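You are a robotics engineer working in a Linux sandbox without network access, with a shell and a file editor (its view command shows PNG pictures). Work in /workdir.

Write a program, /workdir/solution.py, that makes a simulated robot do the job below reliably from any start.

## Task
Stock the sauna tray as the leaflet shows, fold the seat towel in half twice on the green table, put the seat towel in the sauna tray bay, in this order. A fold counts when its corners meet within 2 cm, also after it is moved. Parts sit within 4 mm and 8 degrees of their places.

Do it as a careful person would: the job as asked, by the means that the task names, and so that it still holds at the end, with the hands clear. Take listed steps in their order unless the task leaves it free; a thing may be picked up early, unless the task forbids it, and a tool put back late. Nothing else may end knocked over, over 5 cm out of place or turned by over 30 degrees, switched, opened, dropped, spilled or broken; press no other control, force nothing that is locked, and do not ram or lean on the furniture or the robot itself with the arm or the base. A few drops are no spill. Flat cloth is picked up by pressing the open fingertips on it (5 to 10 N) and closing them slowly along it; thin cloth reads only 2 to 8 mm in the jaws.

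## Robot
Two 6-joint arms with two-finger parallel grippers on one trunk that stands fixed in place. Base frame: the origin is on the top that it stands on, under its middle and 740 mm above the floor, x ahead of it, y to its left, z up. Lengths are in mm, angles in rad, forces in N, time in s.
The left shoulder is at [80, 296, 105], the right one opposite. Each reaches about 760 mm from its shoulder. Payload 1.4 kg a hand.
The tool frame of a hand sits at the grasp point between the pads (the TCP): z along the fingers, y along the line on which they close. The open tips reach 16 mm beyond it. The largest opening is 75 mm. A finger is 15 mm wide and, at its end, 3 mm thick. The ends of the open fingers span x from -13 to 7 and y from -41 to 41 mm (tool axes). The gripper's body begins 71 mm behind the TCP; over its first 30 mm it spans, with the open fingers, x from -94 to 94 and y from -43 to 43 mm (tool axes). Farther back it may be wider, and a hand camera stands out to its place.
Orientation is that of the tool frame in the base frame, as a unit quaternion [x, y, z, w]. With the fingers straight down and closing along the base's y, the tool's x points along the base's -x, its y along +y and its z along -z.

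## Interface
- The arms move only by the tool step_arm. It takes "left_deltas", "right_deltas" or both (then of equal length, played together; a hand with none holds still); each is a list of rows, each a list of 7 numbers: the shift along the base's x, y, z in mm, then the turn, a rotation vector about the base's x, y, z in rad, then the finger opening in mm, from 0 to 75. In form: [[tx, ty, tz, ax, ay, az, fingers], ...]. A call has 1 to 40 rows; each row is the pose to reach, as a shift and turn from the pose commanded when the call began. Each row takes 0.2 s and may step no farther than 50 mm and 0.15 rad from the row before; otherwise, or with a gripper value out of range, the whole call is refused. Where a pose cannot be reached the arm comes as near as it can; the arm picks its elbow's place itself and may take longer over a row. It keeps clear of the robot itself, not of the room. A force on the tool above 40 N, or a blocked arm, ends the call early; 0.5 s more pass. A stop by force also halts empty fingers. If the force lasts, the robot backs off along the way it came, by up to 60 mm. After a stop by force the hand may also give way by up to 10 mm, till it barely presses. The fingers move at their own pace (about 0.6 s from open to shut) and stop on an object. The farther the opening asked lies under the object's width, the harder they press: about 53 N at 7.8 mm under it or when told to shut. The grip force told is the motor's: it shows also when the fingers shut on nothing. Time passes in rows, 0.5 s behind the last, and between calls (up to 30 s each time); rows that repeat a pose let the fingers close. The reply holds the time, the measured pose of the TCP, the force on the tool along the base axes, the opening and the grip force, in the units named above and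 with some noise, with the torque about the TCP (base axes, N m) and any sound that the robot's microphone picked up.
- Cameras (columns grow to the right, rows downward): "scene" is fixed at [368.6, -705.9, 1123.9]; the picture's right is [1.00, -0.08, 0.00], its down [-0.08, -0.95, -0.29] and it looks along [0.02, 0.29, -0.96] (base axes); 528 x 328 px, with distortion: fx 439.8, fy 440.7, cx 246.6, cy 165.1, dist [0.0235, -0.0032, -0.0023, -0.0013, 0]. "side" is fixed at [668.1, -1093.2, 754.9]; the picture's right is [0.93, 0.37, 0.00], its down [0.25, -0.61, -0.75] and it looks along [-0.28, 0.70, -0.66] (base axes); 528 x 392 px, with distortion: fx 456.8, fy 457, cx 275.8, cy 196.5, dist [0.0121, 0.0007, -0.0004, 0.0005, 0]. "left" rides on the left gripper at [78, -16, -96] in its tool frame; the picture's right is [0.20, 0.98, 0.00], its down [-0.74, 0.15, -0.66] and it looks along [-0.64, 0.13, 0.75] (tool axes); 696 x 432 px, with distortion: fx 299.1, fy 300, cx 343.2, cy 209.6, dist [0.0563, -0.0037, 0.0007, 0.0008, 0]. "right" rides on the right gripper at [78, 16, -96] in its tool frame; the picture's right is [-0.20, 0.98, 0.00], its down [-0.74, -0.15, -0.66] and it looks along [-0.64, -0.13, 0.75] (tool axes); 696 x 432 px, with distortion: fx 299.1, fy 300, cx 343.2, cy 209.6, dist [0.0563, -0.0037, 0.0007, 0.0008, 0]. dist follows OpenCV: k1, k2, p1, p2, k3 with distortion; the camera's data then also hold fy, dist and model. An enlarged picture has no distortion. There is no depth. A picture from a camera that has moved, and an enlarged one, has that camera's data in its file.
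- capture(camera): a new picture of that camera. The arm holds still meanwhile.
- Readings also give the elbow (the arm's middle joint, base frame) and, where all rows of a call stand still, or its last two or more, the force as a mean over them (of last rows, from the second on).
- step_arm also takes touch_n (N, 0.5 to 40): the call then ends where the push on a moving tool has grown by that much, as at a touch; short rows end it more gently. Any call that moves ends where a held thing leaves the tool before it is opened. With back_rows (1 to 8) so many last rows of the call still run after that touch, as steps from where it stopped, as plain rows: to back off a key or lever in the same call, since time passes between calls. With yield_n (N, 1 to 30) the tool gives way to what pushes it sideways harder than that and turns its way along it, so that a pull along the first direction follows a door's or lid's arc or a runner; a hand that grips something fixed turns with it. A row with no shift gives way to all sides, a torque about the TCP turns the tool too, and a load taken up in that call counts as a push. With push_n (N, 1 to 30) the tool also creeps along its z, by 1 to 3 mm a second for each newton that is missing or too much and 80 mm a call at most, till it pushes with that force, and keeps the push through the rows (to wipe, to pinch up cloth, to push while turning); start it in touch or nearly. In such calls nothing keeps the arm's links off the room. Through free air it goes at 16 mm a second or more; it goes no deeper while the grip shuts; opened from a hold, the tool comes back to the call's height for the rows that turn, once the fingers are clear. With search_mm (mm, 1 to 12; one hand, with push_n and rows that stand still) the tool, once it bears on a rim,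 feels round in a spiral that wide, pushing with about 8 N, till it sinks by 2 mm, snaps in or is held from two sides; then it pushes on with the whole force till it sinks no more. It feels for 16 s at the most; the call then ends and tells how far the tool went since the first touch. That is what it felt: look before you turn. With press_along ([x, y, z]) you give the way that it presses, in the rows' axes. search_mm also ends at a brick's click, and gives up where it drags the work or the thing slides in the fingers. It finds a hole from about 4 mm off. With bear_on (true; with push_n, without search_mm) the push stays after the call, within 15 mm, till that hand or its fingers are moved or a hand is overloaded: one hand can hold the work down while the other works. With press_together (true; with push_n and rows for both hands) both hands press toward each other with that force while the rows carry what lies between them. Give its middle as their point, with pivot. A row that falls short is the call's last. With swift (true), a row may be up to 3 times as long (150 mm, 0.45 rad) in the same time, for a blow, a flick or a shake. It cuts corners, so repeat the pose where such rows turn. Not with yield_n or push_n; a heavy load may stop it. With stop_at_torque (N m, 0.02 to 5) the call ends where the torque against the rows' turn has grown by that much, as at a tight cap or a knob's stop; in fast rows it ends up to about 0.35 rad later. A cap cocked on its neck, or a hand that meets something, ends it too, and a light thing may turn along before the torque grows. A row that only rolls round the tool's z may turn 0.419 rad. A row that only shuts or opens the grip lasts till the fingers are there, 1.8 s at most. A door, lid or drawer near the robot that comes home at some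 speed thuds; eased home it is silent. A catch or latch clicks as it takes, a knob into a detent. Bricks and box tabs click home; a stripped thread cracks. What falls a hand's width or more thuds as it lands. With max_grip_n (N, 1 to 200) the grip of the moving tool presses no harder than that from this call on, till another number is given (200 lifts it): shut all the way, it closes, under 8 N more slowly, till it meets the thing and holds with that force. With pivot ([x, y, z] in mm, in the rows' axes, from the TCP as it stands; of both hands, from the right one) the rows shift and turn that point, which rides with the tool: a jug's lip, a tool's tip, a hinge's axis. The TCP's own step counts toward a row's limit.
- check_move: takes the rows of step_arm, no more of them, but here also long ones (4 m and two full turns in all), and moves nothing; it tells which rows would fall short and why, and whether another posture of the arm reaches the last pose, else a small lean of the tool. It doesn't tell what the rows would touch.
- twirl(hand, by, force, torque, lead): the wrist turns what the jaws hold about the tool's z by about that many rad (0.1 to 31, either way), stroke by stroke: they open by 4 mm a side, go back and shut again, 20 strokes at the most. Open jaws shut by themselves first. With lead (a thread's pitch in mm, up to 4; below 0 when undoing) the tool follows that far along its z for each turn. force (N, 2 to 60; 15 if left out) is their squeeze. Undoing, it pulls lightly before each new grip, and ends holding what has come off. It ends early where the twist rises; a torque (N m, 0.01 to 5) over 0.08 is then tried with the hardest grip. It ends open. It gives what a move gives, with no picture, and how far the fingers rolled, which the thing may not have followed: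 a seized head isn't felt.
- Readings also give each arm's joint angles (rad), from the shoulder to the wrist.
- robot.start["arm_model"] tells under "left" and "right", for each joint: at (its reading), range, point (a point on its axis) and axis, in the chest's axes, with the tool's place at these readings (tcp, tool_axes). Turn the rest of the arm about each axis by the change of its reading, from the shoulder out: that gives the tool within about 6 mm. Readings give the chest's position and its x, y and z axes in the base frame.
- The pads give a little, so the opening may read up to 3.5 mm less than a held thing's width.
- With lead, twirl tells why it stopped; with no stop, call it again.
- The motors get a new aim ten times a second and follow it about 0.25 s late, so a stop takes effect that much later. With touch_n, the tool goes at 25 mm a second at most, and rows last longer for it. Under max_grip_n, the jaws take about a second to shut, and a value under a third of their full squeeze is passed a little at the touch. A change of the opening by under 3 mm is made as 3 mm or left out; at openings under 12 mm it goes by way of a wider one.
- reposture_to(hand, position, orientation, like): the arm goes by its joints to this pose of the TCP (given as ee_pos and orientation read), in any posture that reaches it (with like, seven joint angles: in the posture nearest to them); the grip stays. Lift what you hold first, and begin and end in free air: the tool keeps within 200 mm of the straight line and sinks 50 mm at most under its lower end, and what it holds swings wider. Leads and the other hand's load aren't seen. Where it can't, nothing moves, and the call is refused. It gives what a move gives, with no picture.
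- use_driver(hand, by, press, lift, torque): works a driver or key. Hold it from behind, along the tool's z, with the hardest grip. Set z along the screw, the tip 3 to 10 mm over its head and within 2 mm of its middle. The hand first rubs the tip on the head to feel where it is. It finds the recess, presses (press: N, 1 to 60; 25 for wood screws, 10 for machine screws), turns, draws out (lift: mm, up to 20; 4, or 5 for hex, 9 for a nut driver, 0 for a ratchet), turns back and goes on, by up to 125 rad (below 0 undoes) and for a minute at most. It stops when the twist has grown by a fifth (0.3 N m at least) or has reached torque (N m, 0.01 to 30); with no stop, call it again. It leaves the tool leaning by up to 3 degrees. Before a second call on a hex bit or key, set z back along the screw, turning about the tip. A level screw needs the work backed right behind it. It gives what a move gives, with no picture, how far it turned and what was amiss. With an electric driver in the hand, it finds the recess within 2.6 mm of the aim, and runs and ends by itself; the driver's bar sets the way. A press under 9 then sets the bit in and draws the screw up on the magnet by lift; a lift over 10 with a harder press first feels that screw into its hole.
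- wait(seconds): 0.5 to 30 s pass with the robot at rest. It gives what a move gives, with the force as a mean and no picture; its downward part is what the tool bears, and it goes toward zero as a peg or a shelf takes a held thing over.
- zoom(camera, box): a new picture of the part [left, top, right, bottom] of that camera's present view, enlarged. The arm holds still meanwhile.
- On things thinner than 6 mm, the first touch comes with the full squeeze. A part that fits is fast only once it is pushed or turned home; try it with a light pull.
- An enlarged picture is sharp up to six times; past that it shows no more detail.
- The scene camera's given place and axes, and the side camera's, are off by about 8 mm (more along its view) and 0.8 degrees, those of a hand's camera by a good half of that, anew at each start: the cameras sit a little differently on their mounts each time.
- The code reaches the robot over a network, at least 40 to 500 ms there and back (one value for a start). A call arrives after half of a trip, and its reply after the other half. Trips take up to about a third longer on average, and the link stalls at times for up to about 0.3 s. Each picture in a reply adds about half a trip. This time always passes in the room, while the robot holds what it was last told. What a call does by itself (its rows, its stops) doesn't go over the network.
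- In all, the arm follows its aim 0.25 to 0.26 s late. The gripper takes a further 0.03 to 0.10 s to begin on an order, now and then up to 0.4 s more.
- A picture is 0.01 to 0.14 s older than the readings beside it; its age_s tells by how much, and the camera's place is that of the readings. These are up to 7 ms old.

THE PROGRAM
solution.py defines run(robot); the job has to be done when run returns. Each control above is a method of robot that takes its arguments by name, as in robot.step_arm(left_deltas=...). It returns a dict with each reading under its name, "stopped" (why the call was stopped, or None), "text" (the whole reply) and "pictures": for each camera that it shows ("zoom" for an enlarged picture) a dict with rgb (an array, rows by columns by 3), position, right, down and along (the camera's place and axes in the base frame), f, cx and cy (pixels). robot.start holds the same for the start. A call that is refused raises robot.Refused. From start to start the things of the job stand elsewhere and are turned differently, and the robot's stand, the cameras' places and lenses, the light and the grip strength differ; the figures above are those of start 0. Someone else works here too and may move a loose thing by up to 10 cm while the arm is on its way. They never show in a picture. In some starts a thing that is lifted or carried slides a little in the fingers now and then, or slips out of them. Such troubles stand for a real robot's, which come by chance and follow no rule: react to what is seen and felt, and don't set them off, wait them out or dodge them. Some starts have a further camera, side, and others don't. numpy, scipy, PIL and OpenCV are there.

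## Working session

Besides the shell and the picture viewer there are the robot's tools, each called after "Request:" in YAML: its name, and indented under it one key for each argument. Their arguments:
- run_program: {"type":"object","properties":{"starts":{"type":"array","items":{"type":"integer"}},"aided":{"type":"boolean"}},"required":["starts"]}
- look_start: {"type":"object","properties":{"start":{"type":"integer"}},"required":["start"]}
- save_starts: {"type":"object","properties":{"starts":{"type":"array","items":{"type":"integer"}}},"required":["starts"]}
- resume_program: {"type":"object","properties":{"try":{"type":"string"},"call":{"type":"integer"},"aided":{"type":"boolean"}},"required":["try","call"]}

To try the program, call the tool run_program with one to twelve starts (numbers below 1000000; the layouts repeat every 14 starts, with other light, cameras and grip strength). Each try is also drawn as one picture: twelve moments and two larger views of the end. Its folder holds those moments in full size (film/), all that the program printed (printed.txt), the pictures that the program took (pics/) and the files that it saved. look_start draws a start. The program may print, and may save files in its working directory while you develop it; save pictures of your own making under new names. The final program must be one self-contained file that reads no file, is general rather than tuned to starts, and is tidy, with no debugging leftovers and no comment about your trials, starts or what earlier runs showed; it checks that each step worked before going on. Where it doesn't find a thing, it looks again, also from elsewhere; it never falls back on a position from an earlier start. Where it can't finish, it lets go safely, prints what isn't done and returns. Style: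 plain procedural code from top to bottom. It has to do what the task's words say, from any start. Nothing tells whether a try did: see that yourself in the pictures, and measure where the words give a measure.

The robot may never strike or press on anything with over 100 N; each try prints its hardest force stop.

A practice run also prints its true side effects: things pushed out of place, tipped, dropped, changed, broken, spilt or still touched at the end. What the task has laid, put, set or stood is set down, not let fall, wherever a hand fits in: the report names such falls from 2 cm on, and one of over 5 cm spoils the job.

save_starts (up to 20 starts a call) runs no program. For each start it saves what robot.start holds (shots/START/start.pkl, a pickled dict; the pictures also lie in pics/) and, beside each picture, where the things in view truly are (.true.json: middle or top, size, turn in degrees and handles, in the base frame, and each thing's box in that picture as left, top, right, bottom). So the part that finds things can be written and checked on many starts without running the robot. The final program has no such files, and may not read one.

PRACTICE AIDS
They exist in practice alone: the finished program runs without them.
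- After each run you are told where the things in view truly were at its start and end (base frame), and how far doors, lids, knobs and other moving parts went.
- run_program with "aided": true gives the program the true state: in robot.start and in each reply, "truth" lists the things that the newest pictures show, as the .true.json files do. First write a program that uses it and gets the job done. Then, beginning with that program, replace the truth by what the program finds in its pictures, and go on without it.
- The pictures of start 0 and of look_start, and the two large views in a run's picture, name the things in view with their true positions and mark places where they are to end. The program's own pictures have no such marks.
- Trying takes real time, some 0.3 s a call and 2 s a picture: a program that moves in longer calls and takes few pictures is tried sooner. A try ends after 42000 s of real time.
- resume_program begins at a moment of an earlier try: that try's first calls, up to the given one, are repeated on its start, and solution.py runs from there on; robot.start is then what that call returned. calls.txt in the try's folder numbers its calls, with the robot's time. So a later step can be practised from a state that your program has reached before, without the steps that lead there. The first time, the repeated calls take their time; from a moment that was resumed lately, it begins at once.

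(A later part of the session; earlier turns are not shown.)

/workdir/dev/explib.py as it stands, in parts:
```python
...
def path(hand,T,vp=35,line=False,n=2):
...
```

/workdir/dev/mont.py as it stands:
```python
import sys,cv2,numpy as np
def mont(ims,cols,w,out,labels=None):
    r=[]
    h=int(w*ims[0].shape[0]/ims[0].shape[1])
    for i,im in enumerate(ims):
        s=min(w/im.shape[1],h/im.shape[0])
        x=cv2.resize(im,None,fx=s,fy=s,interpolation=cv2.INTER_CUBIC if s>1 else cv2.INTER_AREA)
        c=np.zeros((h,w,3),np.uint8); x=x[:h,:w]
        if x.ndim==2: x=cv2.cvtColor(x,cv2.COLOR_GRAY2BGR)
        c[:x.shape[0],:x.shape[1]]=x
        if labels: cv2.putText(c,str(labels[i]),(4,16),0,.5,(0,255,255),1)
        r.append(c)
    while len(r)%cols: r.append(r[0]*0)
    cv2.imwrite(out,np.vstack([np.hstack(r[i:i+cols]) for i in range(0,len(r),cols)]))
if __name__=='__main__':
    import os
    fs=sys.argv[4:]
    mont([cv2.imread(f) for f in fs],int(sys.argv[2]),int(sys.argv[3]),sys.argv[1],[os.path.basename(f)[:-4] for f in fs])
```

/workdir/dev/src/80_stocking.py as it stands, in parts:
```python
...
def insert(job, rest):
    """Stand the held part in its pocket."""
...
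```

Request:
run_program:
  starts: [338,339,340,341,342,343]

```text
start 338: the program ran to its end; ended at 2069 s after 936 calls; force stops 0; side effects: none; picture: runs/105_start338/film.png
truly, at the start (base frame, mm): tar shampoo bottle middle [453.0, -198.0, 57.0], turned -25.0 degrees; lotion bottle middle [154.0, -330.0, 52.0], turned 131.0 degrees; birch scent bottle middle [250.0, -316.0, 49.0], turned -47.0 degrees; sauna honey bottle middle [179.0, -428.0, 40.0], turned -138.0 degrees; tar soap bar middle [300.0, -375.0, 35.0], turned 103.0 degrees; sauna sand timer middle [482.0, -267.0, 9.0], turned -44.0 degrees; nail brush middle [354.0, -253.0, 43.0], turned -136.0 degrees; pumice stone middle [242.0, -461.0, 38.0], turned 78.0 degrees; seat towel middle [217.0, -139.0, 21.0], its own corners [[182.0, -137.0, 3.0], [99.0, -172.0, 3.0], [236.0, -263.0, 3.0], [270.0, 8.0, 3.0]], 29% lying open; green table top [375.0, -191.0, 0.0], turned -45.0 degrees; sauna tray bay top [541.0, -463.0, 5.0], turned -45.0 degrees; sauna tray middle [502.0, -502.0, 15.0], turned -45.0 degrees
truly, at the end (base frame, mm): tar shampoo bottle middle [465.0, -675.0, 63.0], turned -72.0 degrees; lotion bottle middle [330.0, -536.0, 58.0], turned 40.0 degrees; birch scent bottle middle [421.0, -630.0, 55.0], turned 147.0 degrees; sauna honey bottle middle [377.0, -585.0, 46.0], turned 115.0 degrees; tar soap bar middle [506.0, -628.0, 41.0], turned 136.0 degrees; sauna sand timer middle [459.0, -583.0, 71.0], turned -45.0 degrees; nail brush middle [418.0, -542.0, 49.0], turned -45.0 degrees; pumice stone middle [372.0, -496.0, 44.0], turned 136.0 degrees; seat towel middle [526.0, -455.0, 17.0], its own corners [[522.0, -573.0, 30.0], [531.0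, -575.0, 9.0], [543.0, -576.0, 12.0], [536.0, -584.0, 12.0]], 27% lying open; green table top [375.0, -191.0, 0.0], turned -45.0 degrees; sauna tray bay top [541.0, -463.0, 5.0], turned -45.0 degrees
Trying again: the sand timer slipped in the fingers.
Trying again: the hand has no way to take the sand timer where it was.
Trying again: the hand has no way to take the sand timer where it was.
Trying again: the sand timer slipped in the fingers.
Trying again: the towel slipped out of the fingers.
The tray is stocked, and the folded towel lies in its bay.

start 339: the program ran to its end; ended at 1063 s after 605 calls; force stops 0; side effects: none; picture: runs/105_start339/film.png
truly, at the start (base frame, mm): tar shampoo bottle middle [389.0, -237.0, 57.0], turned 175.0 degrees; lotion bottle middle [214.0, -383.0, 52.0], turned 178.0 degrees; birch scent bottle middle [288.0, -411.0, 49.0], turned -101.0 degrees; sauna honey bottle middle [158.0, -332.0, 40.0], turned 169.0 degrees; tar soap bar middle [381.0, -367.0, 35.0], turned 99.0 degrees; sauna sand timer middle [453.0, -283.0, 9.0], turned -45.0 degrees; nail brush middle [314.0, -304.0, 43.0], turned -63.0 degrees; pumice stone middle [256.0, -505.0, 38.0], turned 50.0 degrees; seat towel middle [253.0, -141.0, 22.0], its own corners [[225.0, -122.0, 3.0], [132.0, -112.0, 5.0], [191.0, -238.0, 6.0], [366.0, -44.0, 3.0]], 27% lying open; sauna tray bay top [541.0, -463.0, 5.0], turned -45.0 degrees; sauna tray middle [502.0, -502.0, 15.0], turned -45.0 degrees
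truly, at the end (base frame, mm): tar shampoo bottle middle [467.0, -676.0, 63.0], turned 131.0 degrees; lotion bottle middle [332.0, -539.0, 58.0], turned 163.0 degrees; birch scent bottle middle [423.0, -632.0, 55.0], turned 6.0 degrees; sauna honey bottle middle [377.0, -587.0, 46.0], turned -39.0 degrees; tar soap bar middle [506.0, -630.0, 41.0], turned 135.0 degrees; sauna sand timer middle [460.0, -581.0, 71.0], turned -45.0 degrees; nail brush middle [419.0, -541.0, 49.0], turned -45.0 degrees; pumice stone middle [374.0, -498.0, 44.0], turned 136.0 degrees; seat towel middle [527.0, -458.0, 18.0], its own corners [[540.0, -586.0, 18.0], [529.0, -585.0, 14.0], [519.0, -578.0, 9.0], [529.0, -577.0, 28.0]], 27% lying open; green table top [375.0, -191.0, 0.0], turned -45.0 degrees; sauna tray bay top [542.0, -463.0, 5.0], turned -45.0 degrees
Trying again: the sand timer slipped in the fingers.
Trying again: the honey bottle slipped in the fingers.
The tray is stocked, and the folded towel lies in its bay.

start 340: the program ran to its end; ended at 1007 s after 514 calls; force stops 0; side effects: none; picture: runs/105_start340/film.png
truly, at the start (base frame, mm): tar shampoo bottle middle [276.0, -354.0, 57.0], turned 41.0 degrees; lotion bottle middle [181.0, -398.0, 52.0], turned 44.0 degrees; birch scent bottle middle [251.0, -510.0, 49.0], turned -149.0 degrees; sauna honey bottle middle [205.0, -336.0, 40.0], turned -26.0 degrees; tar soap bar middle [345.0, -394.0, 35.0], turned 67.0 degrees; sauna sand timer middle [434.0, -319.0, 9.0], turned -55.0 degrees; nail brush middle [361.0, -245.0, 43.0], turned -32.0 degrees; pumice stone middle [414.0, -196.0, 38.0], turned -63.0 degrees; seat towel middle [245.0, -123.0, 20.0], its own corners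 [[211.0, -122.0, 3.0], [119.0, -150.0, 8.0], [253.0, -246.0, 3.0], [328.0, 33.0, 3.0]], 31% lying open; green table top [375.0, -191.0, 0.0], turned -45.0 degrees; sauna tray bay top [541.0, -463.0, 5.0], turned -45.0 degrees; sauna tray middle [502.0, -502.0, 15.0], turned -45.0 degrees; leaflet middle [789.0, -281.0, 133.0], turned -49.0 degrees
truly, at the end (base frame, mm): tar shampoo bottle middle [465.0, -675.0, 63.0], turned 54.0 degrees; lotion bottle middle [331.0, -537.0, 58.0], turned 58.0 degrees; birch scent bottle middle [422.0, -629.0, 55.0], turned 152.0 degrees; sauna honey bottle middle [378.0, -585.0, 46.0], turned 154.0 degrees; tar soap bar middle [505.0, -629.0, 41.0], turned 135.0 degrees; sauna sand timer middle [458.0, -582.0, 71.0], turned -45.0 degrees; nail brush middle [417.0, -542.0, 49.0], turned -46.0 degrees; pumice stone middle [374.0, -497.0, 44.0], turned 135.0 degrees; seat towel middle [533.0, -460.0, 18.0], its own corners [[542.0, -587.0, 19.0], [550.0, -585.0, 12.0], [537.0, -578.0, 9.0], [536.0, -582.0, 28.0]], 26% lying open; green table top [375.0, -191.0, 0.0], turned -45.0 degrees; sauna tray bay top [541.0, -463.0, 5.0], turned -45.0 degrees
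Trying again: the pumice stone is no longer where it was.
The tray is stocked, and the folded towel lies in its bay.

start 341: the program ran to its end; ended at 1024 s after 573 calls; force stops 0; side effects: none; picture: runs/105_start341/film.png
truly, at the start (base frame, mm): tar shampoo bottle middle [388.0, -264.0, 57.0], turned -25.0 degrees; lotion bottle middle [365.0, -385.0, 52.0], turned -46.0 degrees; birch scent bottle middle [437.0, -216.0, 49.0], turned 81.0 degrees; sauna honey bottle middle [242.0, -450.0, 40.0], turned 152.0 degrees; tar soap bar middle [311.0, -420.0, 35.0], turned -40.0 degrees; sauna sand timer middle [450.0, -310.0, 9.0], turned -46.0 degrees; nail brush middle [344.0, -304.0, 43.0], turned 30.0 degrees; pumice stone middle [219.0, -338.0, 38.0], turned 52.0 degrees; seat towel middle [266.0, -129.0, 20.0], its own corners [[229.0, -116.0, 3.0], [138.0, -130.0, 7.0], [237.0, -246.0, 4.0], [341.0, -3.0, 3.0]], 28% lying open; green table top [375.0, -191.0, 0.0], turned -45.0 degrees; sauna tray bay top [541.0, -463.0, 5.0], turned -45.0 degrees; sauna tray middle [502.0, -502.0, 15.0], turned -45.0 degrees
truly, at the end (base frame, mm): tar shampoo bottle middle [467.0, -675.0, 63.0], turned -55.0 degrees; lotion bottle middle [332.0, -538.0, 58.0], turned -75.0 degrees; birch scent bottle middle [422.0, -629.0, 55.0], turned -174.0 degrees; sauna honey bottle middle [376.0, -584.0, 46.0], turned -164.0 degrees; tar soap bar middle [506.0, -627.0, 41.0], turned -45.0 degrees; sauna sand timer middle [459.0, -583.0, 71.0], turned 135.0 degrees; nail brush middle [418.0, -542.0, 49.0], turned -46.0 degrees; pumice stone middle [373.0, -496.0, 44.0], turned -44.0 degrees; seat towel middle [532.0, -453.0, 18.0],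 its own corners [[525.0, -573.0, 33.0], [531.0, -571.0, 9.0], [539.0, -575.0, 13.0], [534.0, -582.0, 15.0]], 27% lying open; green table top [375.0, -191.0, 0.0], turned -45.0 degrees; sauna tray bay top [541.0, -463.0, 5.0], turned -45.0 degrees
Trying again: the sand timer slipped in the fingers.
The tray is stocked, and the folded towel lies in its bay.

start 342: the program ran to its end; ended at 1173 s after 593 calls; force stops 0; side effects: none; picture: runs/105_start342/film.png
truly, at the start (base frame, mm): tar shampoo bottle middle [371.0, -255.0, 57.0], turned -62.0 degrees; lotion bottle middle [395.0, -372.0, 52.0], turned 45.0 degrees; birch scent bottle middle [248.0, -354.0, 49.0], turned -20.0 degrees; sauna honey bottle middle [198.0, -441.0, 40.0], turned 47.0 degrees; tar soap bar middle [298.0, -384.0, 35.0], turned 28.0 degrees; sauna sand timer middle [476.0, -253.0, 9.0], turned -35.0 degrees; nail brush middle [330.0, -333.0, 43.0], turned -30.0 degrees; pumice stone middle [159.0, -283.0, 38.0], turned -147.0 degrees; seat towel middle [230.0, -108.0, 20.0], its own corners [[192.0, -101.0, 3.0], [103.0, -118.0, 4.0], [221.0, -235.0, 4.0], [339.0, 27.0, 3.0]], 32% lying open; green table top [375.0, -191.0, 0.0], turned -45.0 degrees; sauna tray bay top [541.0, -463.0, 5.0], turned -45.0 degrees; sauna tray middle [502.0, -502.0, 15.0], turned -45.0 degrees; leaflet middle [778.0, -270.0, 133.0], turned -44.0 degrees
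truly, at the end (base frame, mm): tar shampoo bottle middle [465.0, -675.0, 63.0], turned -110.0 degrees; lotion bottle middle [332.0, -538.0, 58.0], turned 16.0 degrees; birch scent bottle middle [420.0, -629.0, 55.0], turned -19.0 degrees; sauna honey bottle middle [378.0, -584.0, 46.0], turned -59.0 degrees; tar soap bar middle [505.0, -629.0, 41.0], turned -45.0 degrees; sauna sand timer middle [459.0, -581.0, 71.0], turned -45.0 degrees; nail brush middle [417.0, -541.0, 49.0], turned -45.0 degrees; pumice stone middle [372.0, -496.0, 44.0], turned 135.0 degrees; seat towel middle [535.0, -459.0, 18.0], its own corners [[547.0, -585.0, 20.0], [544.0, -586.0, 11.0], [532.0, -577.0, 9.0], [537.0, -580.0, 29.0]], 27% lying open; green table top [375.0, -191.0, 0.0], turned -45.0 degrees; sauna tray bay top [541.0, -463.0, 5.0], turned -45.0 degrees
Trying again: the nail brush has slid in the fingers.
Trying again: the sand timer does not go into its pocket.
Trying again: the honey bottle is no longer where it was.
The tray is stocked, and the folded towel lies in its bay.

start 343: the program ran to its end; ended at 876 s after 491 calls; force stops 0; side effects: none; picture: runs/105_start343/film.png
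truly, at the start (base frame, mm): tar shampoo bottle middle [359.0, -279.0, 57.0], turned 29.0 degrees; lotion bottle middle [349.0, -385.0, 52.0], turned -66.0 degrees; birch scent bottle middle [234.0, -344.0, 49.0], turned -147.0 degrees; sauna honey bottle middle [148.0, -348.0, 40.0], turned -157.0 degrees; tar soap bar middle [287.0, -465.0, 35.0], turned 36.0 degrees; sauna sand timer middle [446.0, -292.0, 9.0], turned -32.0 degrees; nail brush middle [223.0, -458.0, 43.0], turned 60.0 degrees; pumice stone middle [261.0, -387.0, 38.0], turned 59.0 degrees; seat towel middle [279.0, -169.0, 21.0], its own corners [[249.0, -160.0, 3.0], [154.0, -158.0, 5.0], [246.0, -286.0, 5.0], [402.0, -49.0, 3.0]], 30% lying open; green table top [375.0, -191.0, 0.0], turned -45.0 degrees; sauna tray bay top [541.0, -463.0, 5.0], turned -45.0 degrees; sauna tray middle [502.0, -502.0, 15.0], turned -45.0 degrees
truly, at the end (base frame, mm): tar shampoo bottle middle [465.0, -675.0, 63.0], turned -1.0 degrees; lotion bottle middle [331.0, -539.0, 58.0], turned -94.0 degrees; birch scent bottle middle [421.0, -631.0, 55.0], turned 18.0 degrees; sauna honey bottle middle [378.0, -585.0, 46.0], turned 111.0 degrees; tar soap bar middle [505.0, -627.0, 41.0], turned -45.0 degrees; sauna sand timer middle [459.0, -581.0, 71.0], turned -45.0 degrees; nail brush middle [418.0, -542.0, 49.0], turned -45.0 degrees; pumice stone middle [373.0, -496.0, 44.0], turned -45.0 degrees; seat towel middle [531.0, -456.0, 18.0], its own corners [[537.0, -583.0, 19.0], [530.0, -584.0, 13.0], [524.0, -575.0, 9.0], [527.0, -576.0, 29.0]], 26% lying open; green table top [375.0, -191.0, 0.0], turned -45.0 degrees; sauna tray bay top [541.0, -463.0, 5.0], turned -45.0 degrees
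Trying again: the pumice stone has slid in the fingers.
The tray is stocked, and the folded towel lies in its bay.
```

```bash
cd /workdir; ls -l --time-style=full-iso runs/105_*/printed.txt | awk '{print $7,$9}'; ls runs/105_start341/pics | grep "png" | sort -n | awk -F_ '$1>150 && $1<330' | tr '\n' ' '
```

```text
04:55:14.265730160 runs/105_start338/printed.txt
04:16:53.285646061 runs/105_start339/printed.txt
04:13:38.697638949 runs/105_start340/printed.txt
04:16:04.525644279 runs/105_start341/printed.txt
04:16:26.817645094 runs/105_start342/printed.txt
04:10:36.825632302 runs/105_start343/printed.txt
154_right.png 160_scene.png 161_zoom.png 162_scene.png 163_zoom.png 164_zoom.png 165_zoom.png 166_zoom.png 167_scene.png 168_zoom.png 169_zoom.png 170_zoom.png 171_zoom.png 172_zoom.png 173_zoom.png 174_zoom.png 175_zoom.png 176_zoom.png 177_zoom.png 178_zoom.png 179_zoom.png 183_right.png 185_right.png 193_right.png 195_right.png 201_right.png 205_right.png 210_right.png 212_right.png 218_right.png 220_right.png 226_right.png 229_right.png 235_right.png 237_right.png 242_right.png 244_right.png 248_right.png 256_zoom.png 259_right.png 261_right.png 267_right.png 269_right.png 272_right.png 279_zoom.png 281_right.png 284_right.png 289_right.png 293_right.png 296_right.png 304_zoom.png 306_right.png 309_right.png 314_right.png 316_right.png 318_right.png 326_zoom.png 328_right.png 
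```

View /workdir/runs/105_start341/film.png

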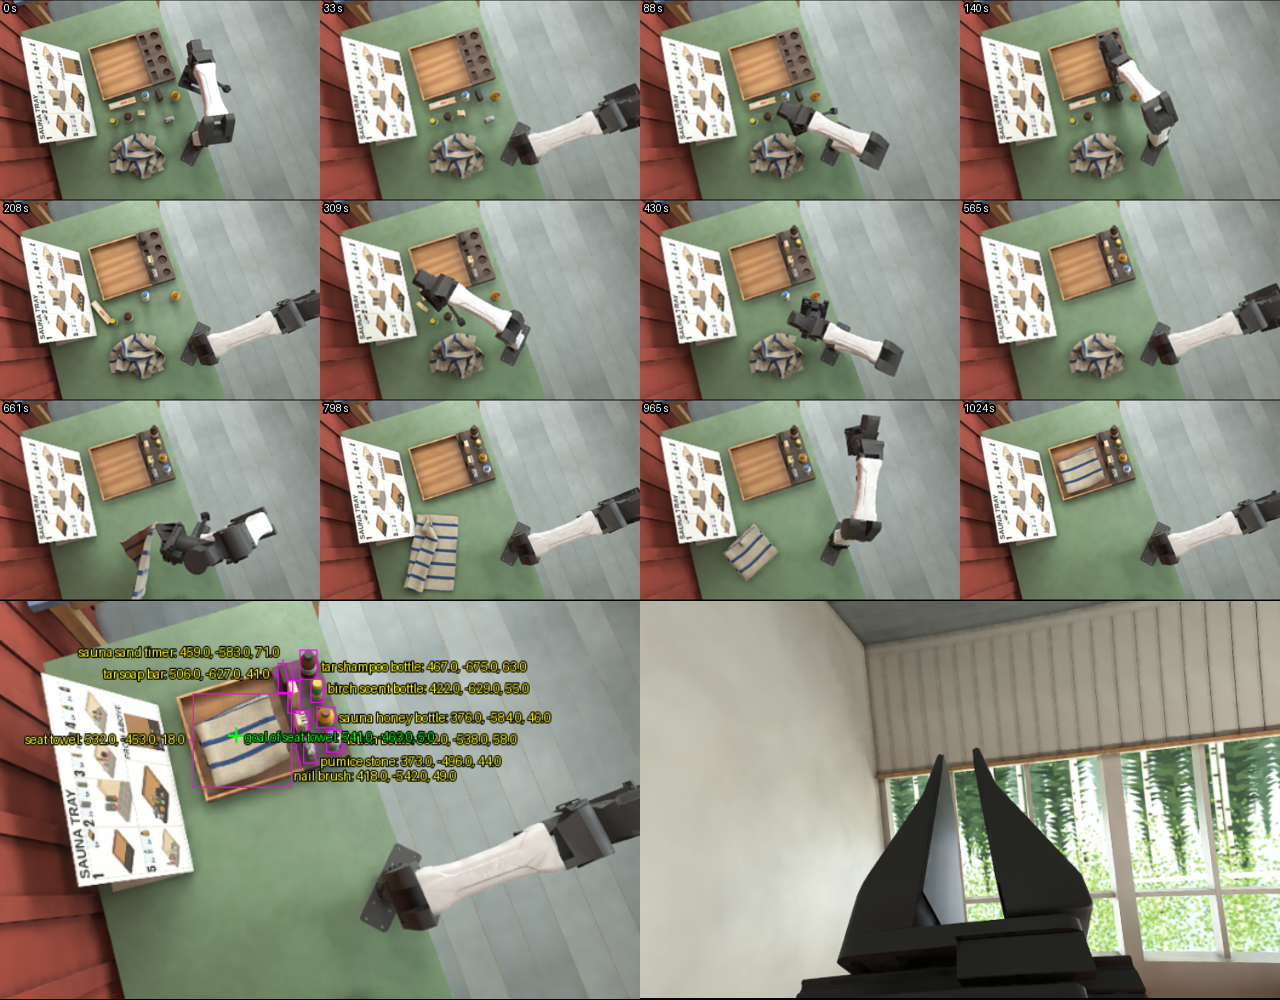

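```bash
cd /workdir && python dev/mont.py tmp/m.png 4 500 runs/105_start341/pics/{179_zoom,183_right,185_right,193_right,195_right,201_right,205_right,210_right,212_right,218_right,220_right,226_right,229_right,235_right,237_right,242_right,244_right,248_right,256_zoom,259_right}.png
```

```text
(no output)
```

View /workdir/tmp/m.png

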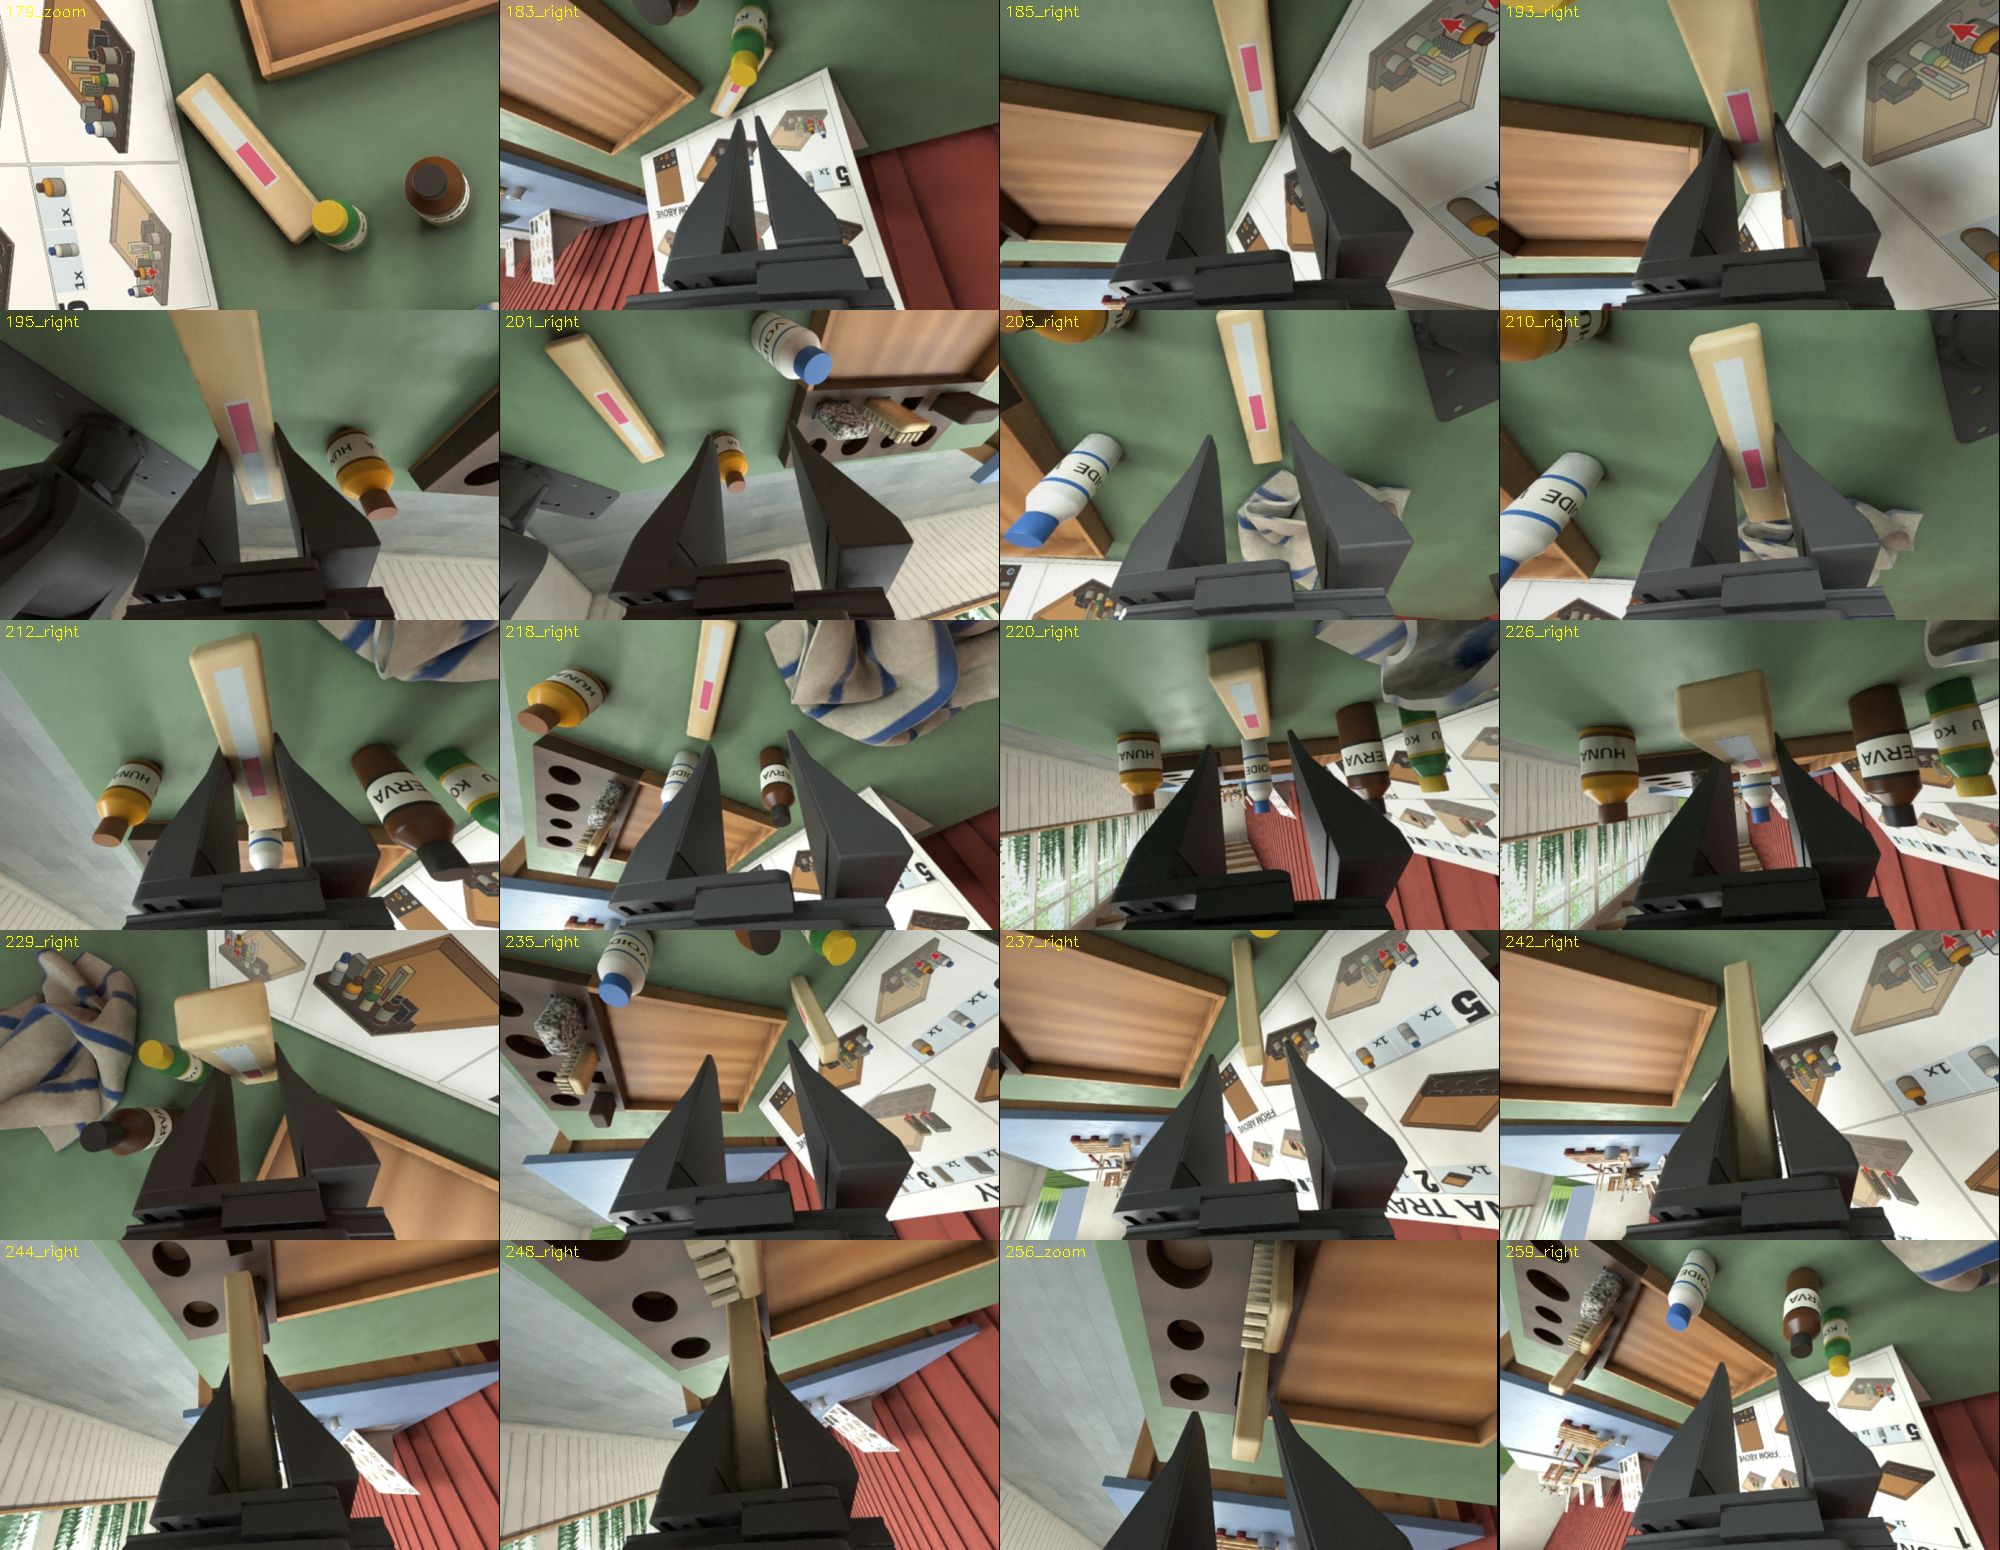

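```bash
cd /workdir && ls runs/105_start343/pics | grep "png" | sort -n | awk -F_ '$1>170 && $1<260' | tr '\n' ' '; python dev/mont.py tmp/m.png 3 660 runs/105_start341/pics/{259_right,281_right,269_right,293_right,304_zoom,316_right}.png runs/103_start335/pics/{266_right,230_right,228_zoom}.png
```

```text
173_zoom.png 175_right.png 177_right.png 183_right.png 187_right.png 192_right.png 194_right.png 200_right.png 203_right.png 209_right.png 211_right.png 219_right.png 221_right.png 223_right.png 232_zoom.png 234_right.png 236_right.png 241_right.png 244_right.png 246_right.png 253_zoom.png 256_right.png 258_right.png 
```

View /workdir/tmp/m.png

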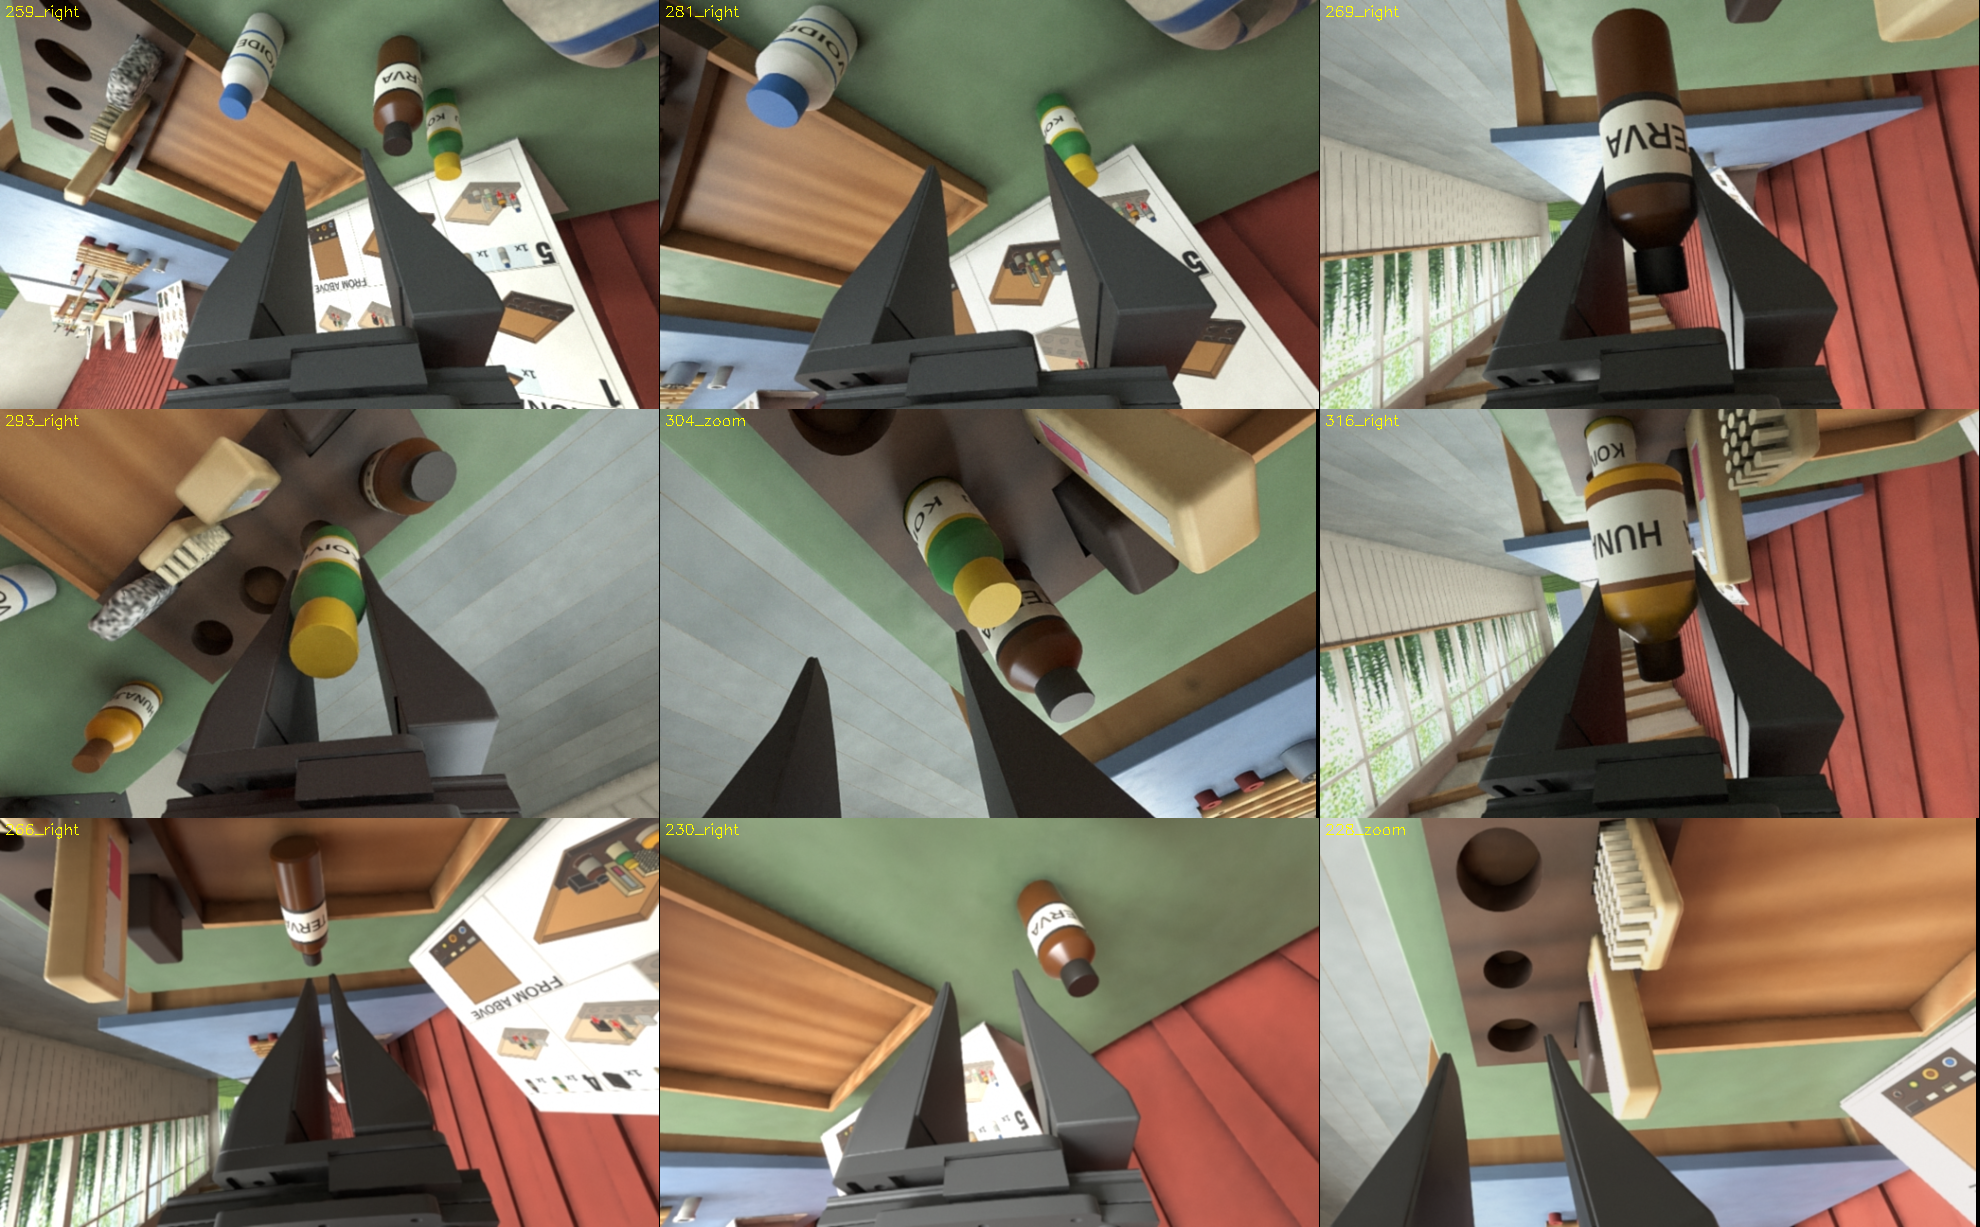

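```bash
cd /workdir && cat > dev/t192.py <<'E'
import sys,glob,os,cv2,numpy as np
sys.path.insert(0,'/workdir/dev')
from mont import mont
ims=[]
for run in sys.argv[1:]:
    fs=sorted(glob.glob('/workdir/runs/%s/pics/*_right.png'%run),key=lambda f:int(os.path.basename(f).split('_')[0]))[-5:]
    for f in fs:
        im=cv2.imread(f)[0:330,130:570].copy(); cv2.putText(im,run[-3:]+' '+os.path.basename(f)[:-10],(2,14),0,0.5,(0,255,255),1); ims.append(im)
mont(ims,5,400,'/workdir/tmp/m.png')
E
python dev/t192.py 105_start338 105_start339 105_start340 105_start341 105_start342 105_start343; ls dev/*.md *.md 2>/dev/null
```

```text
(no output)
```

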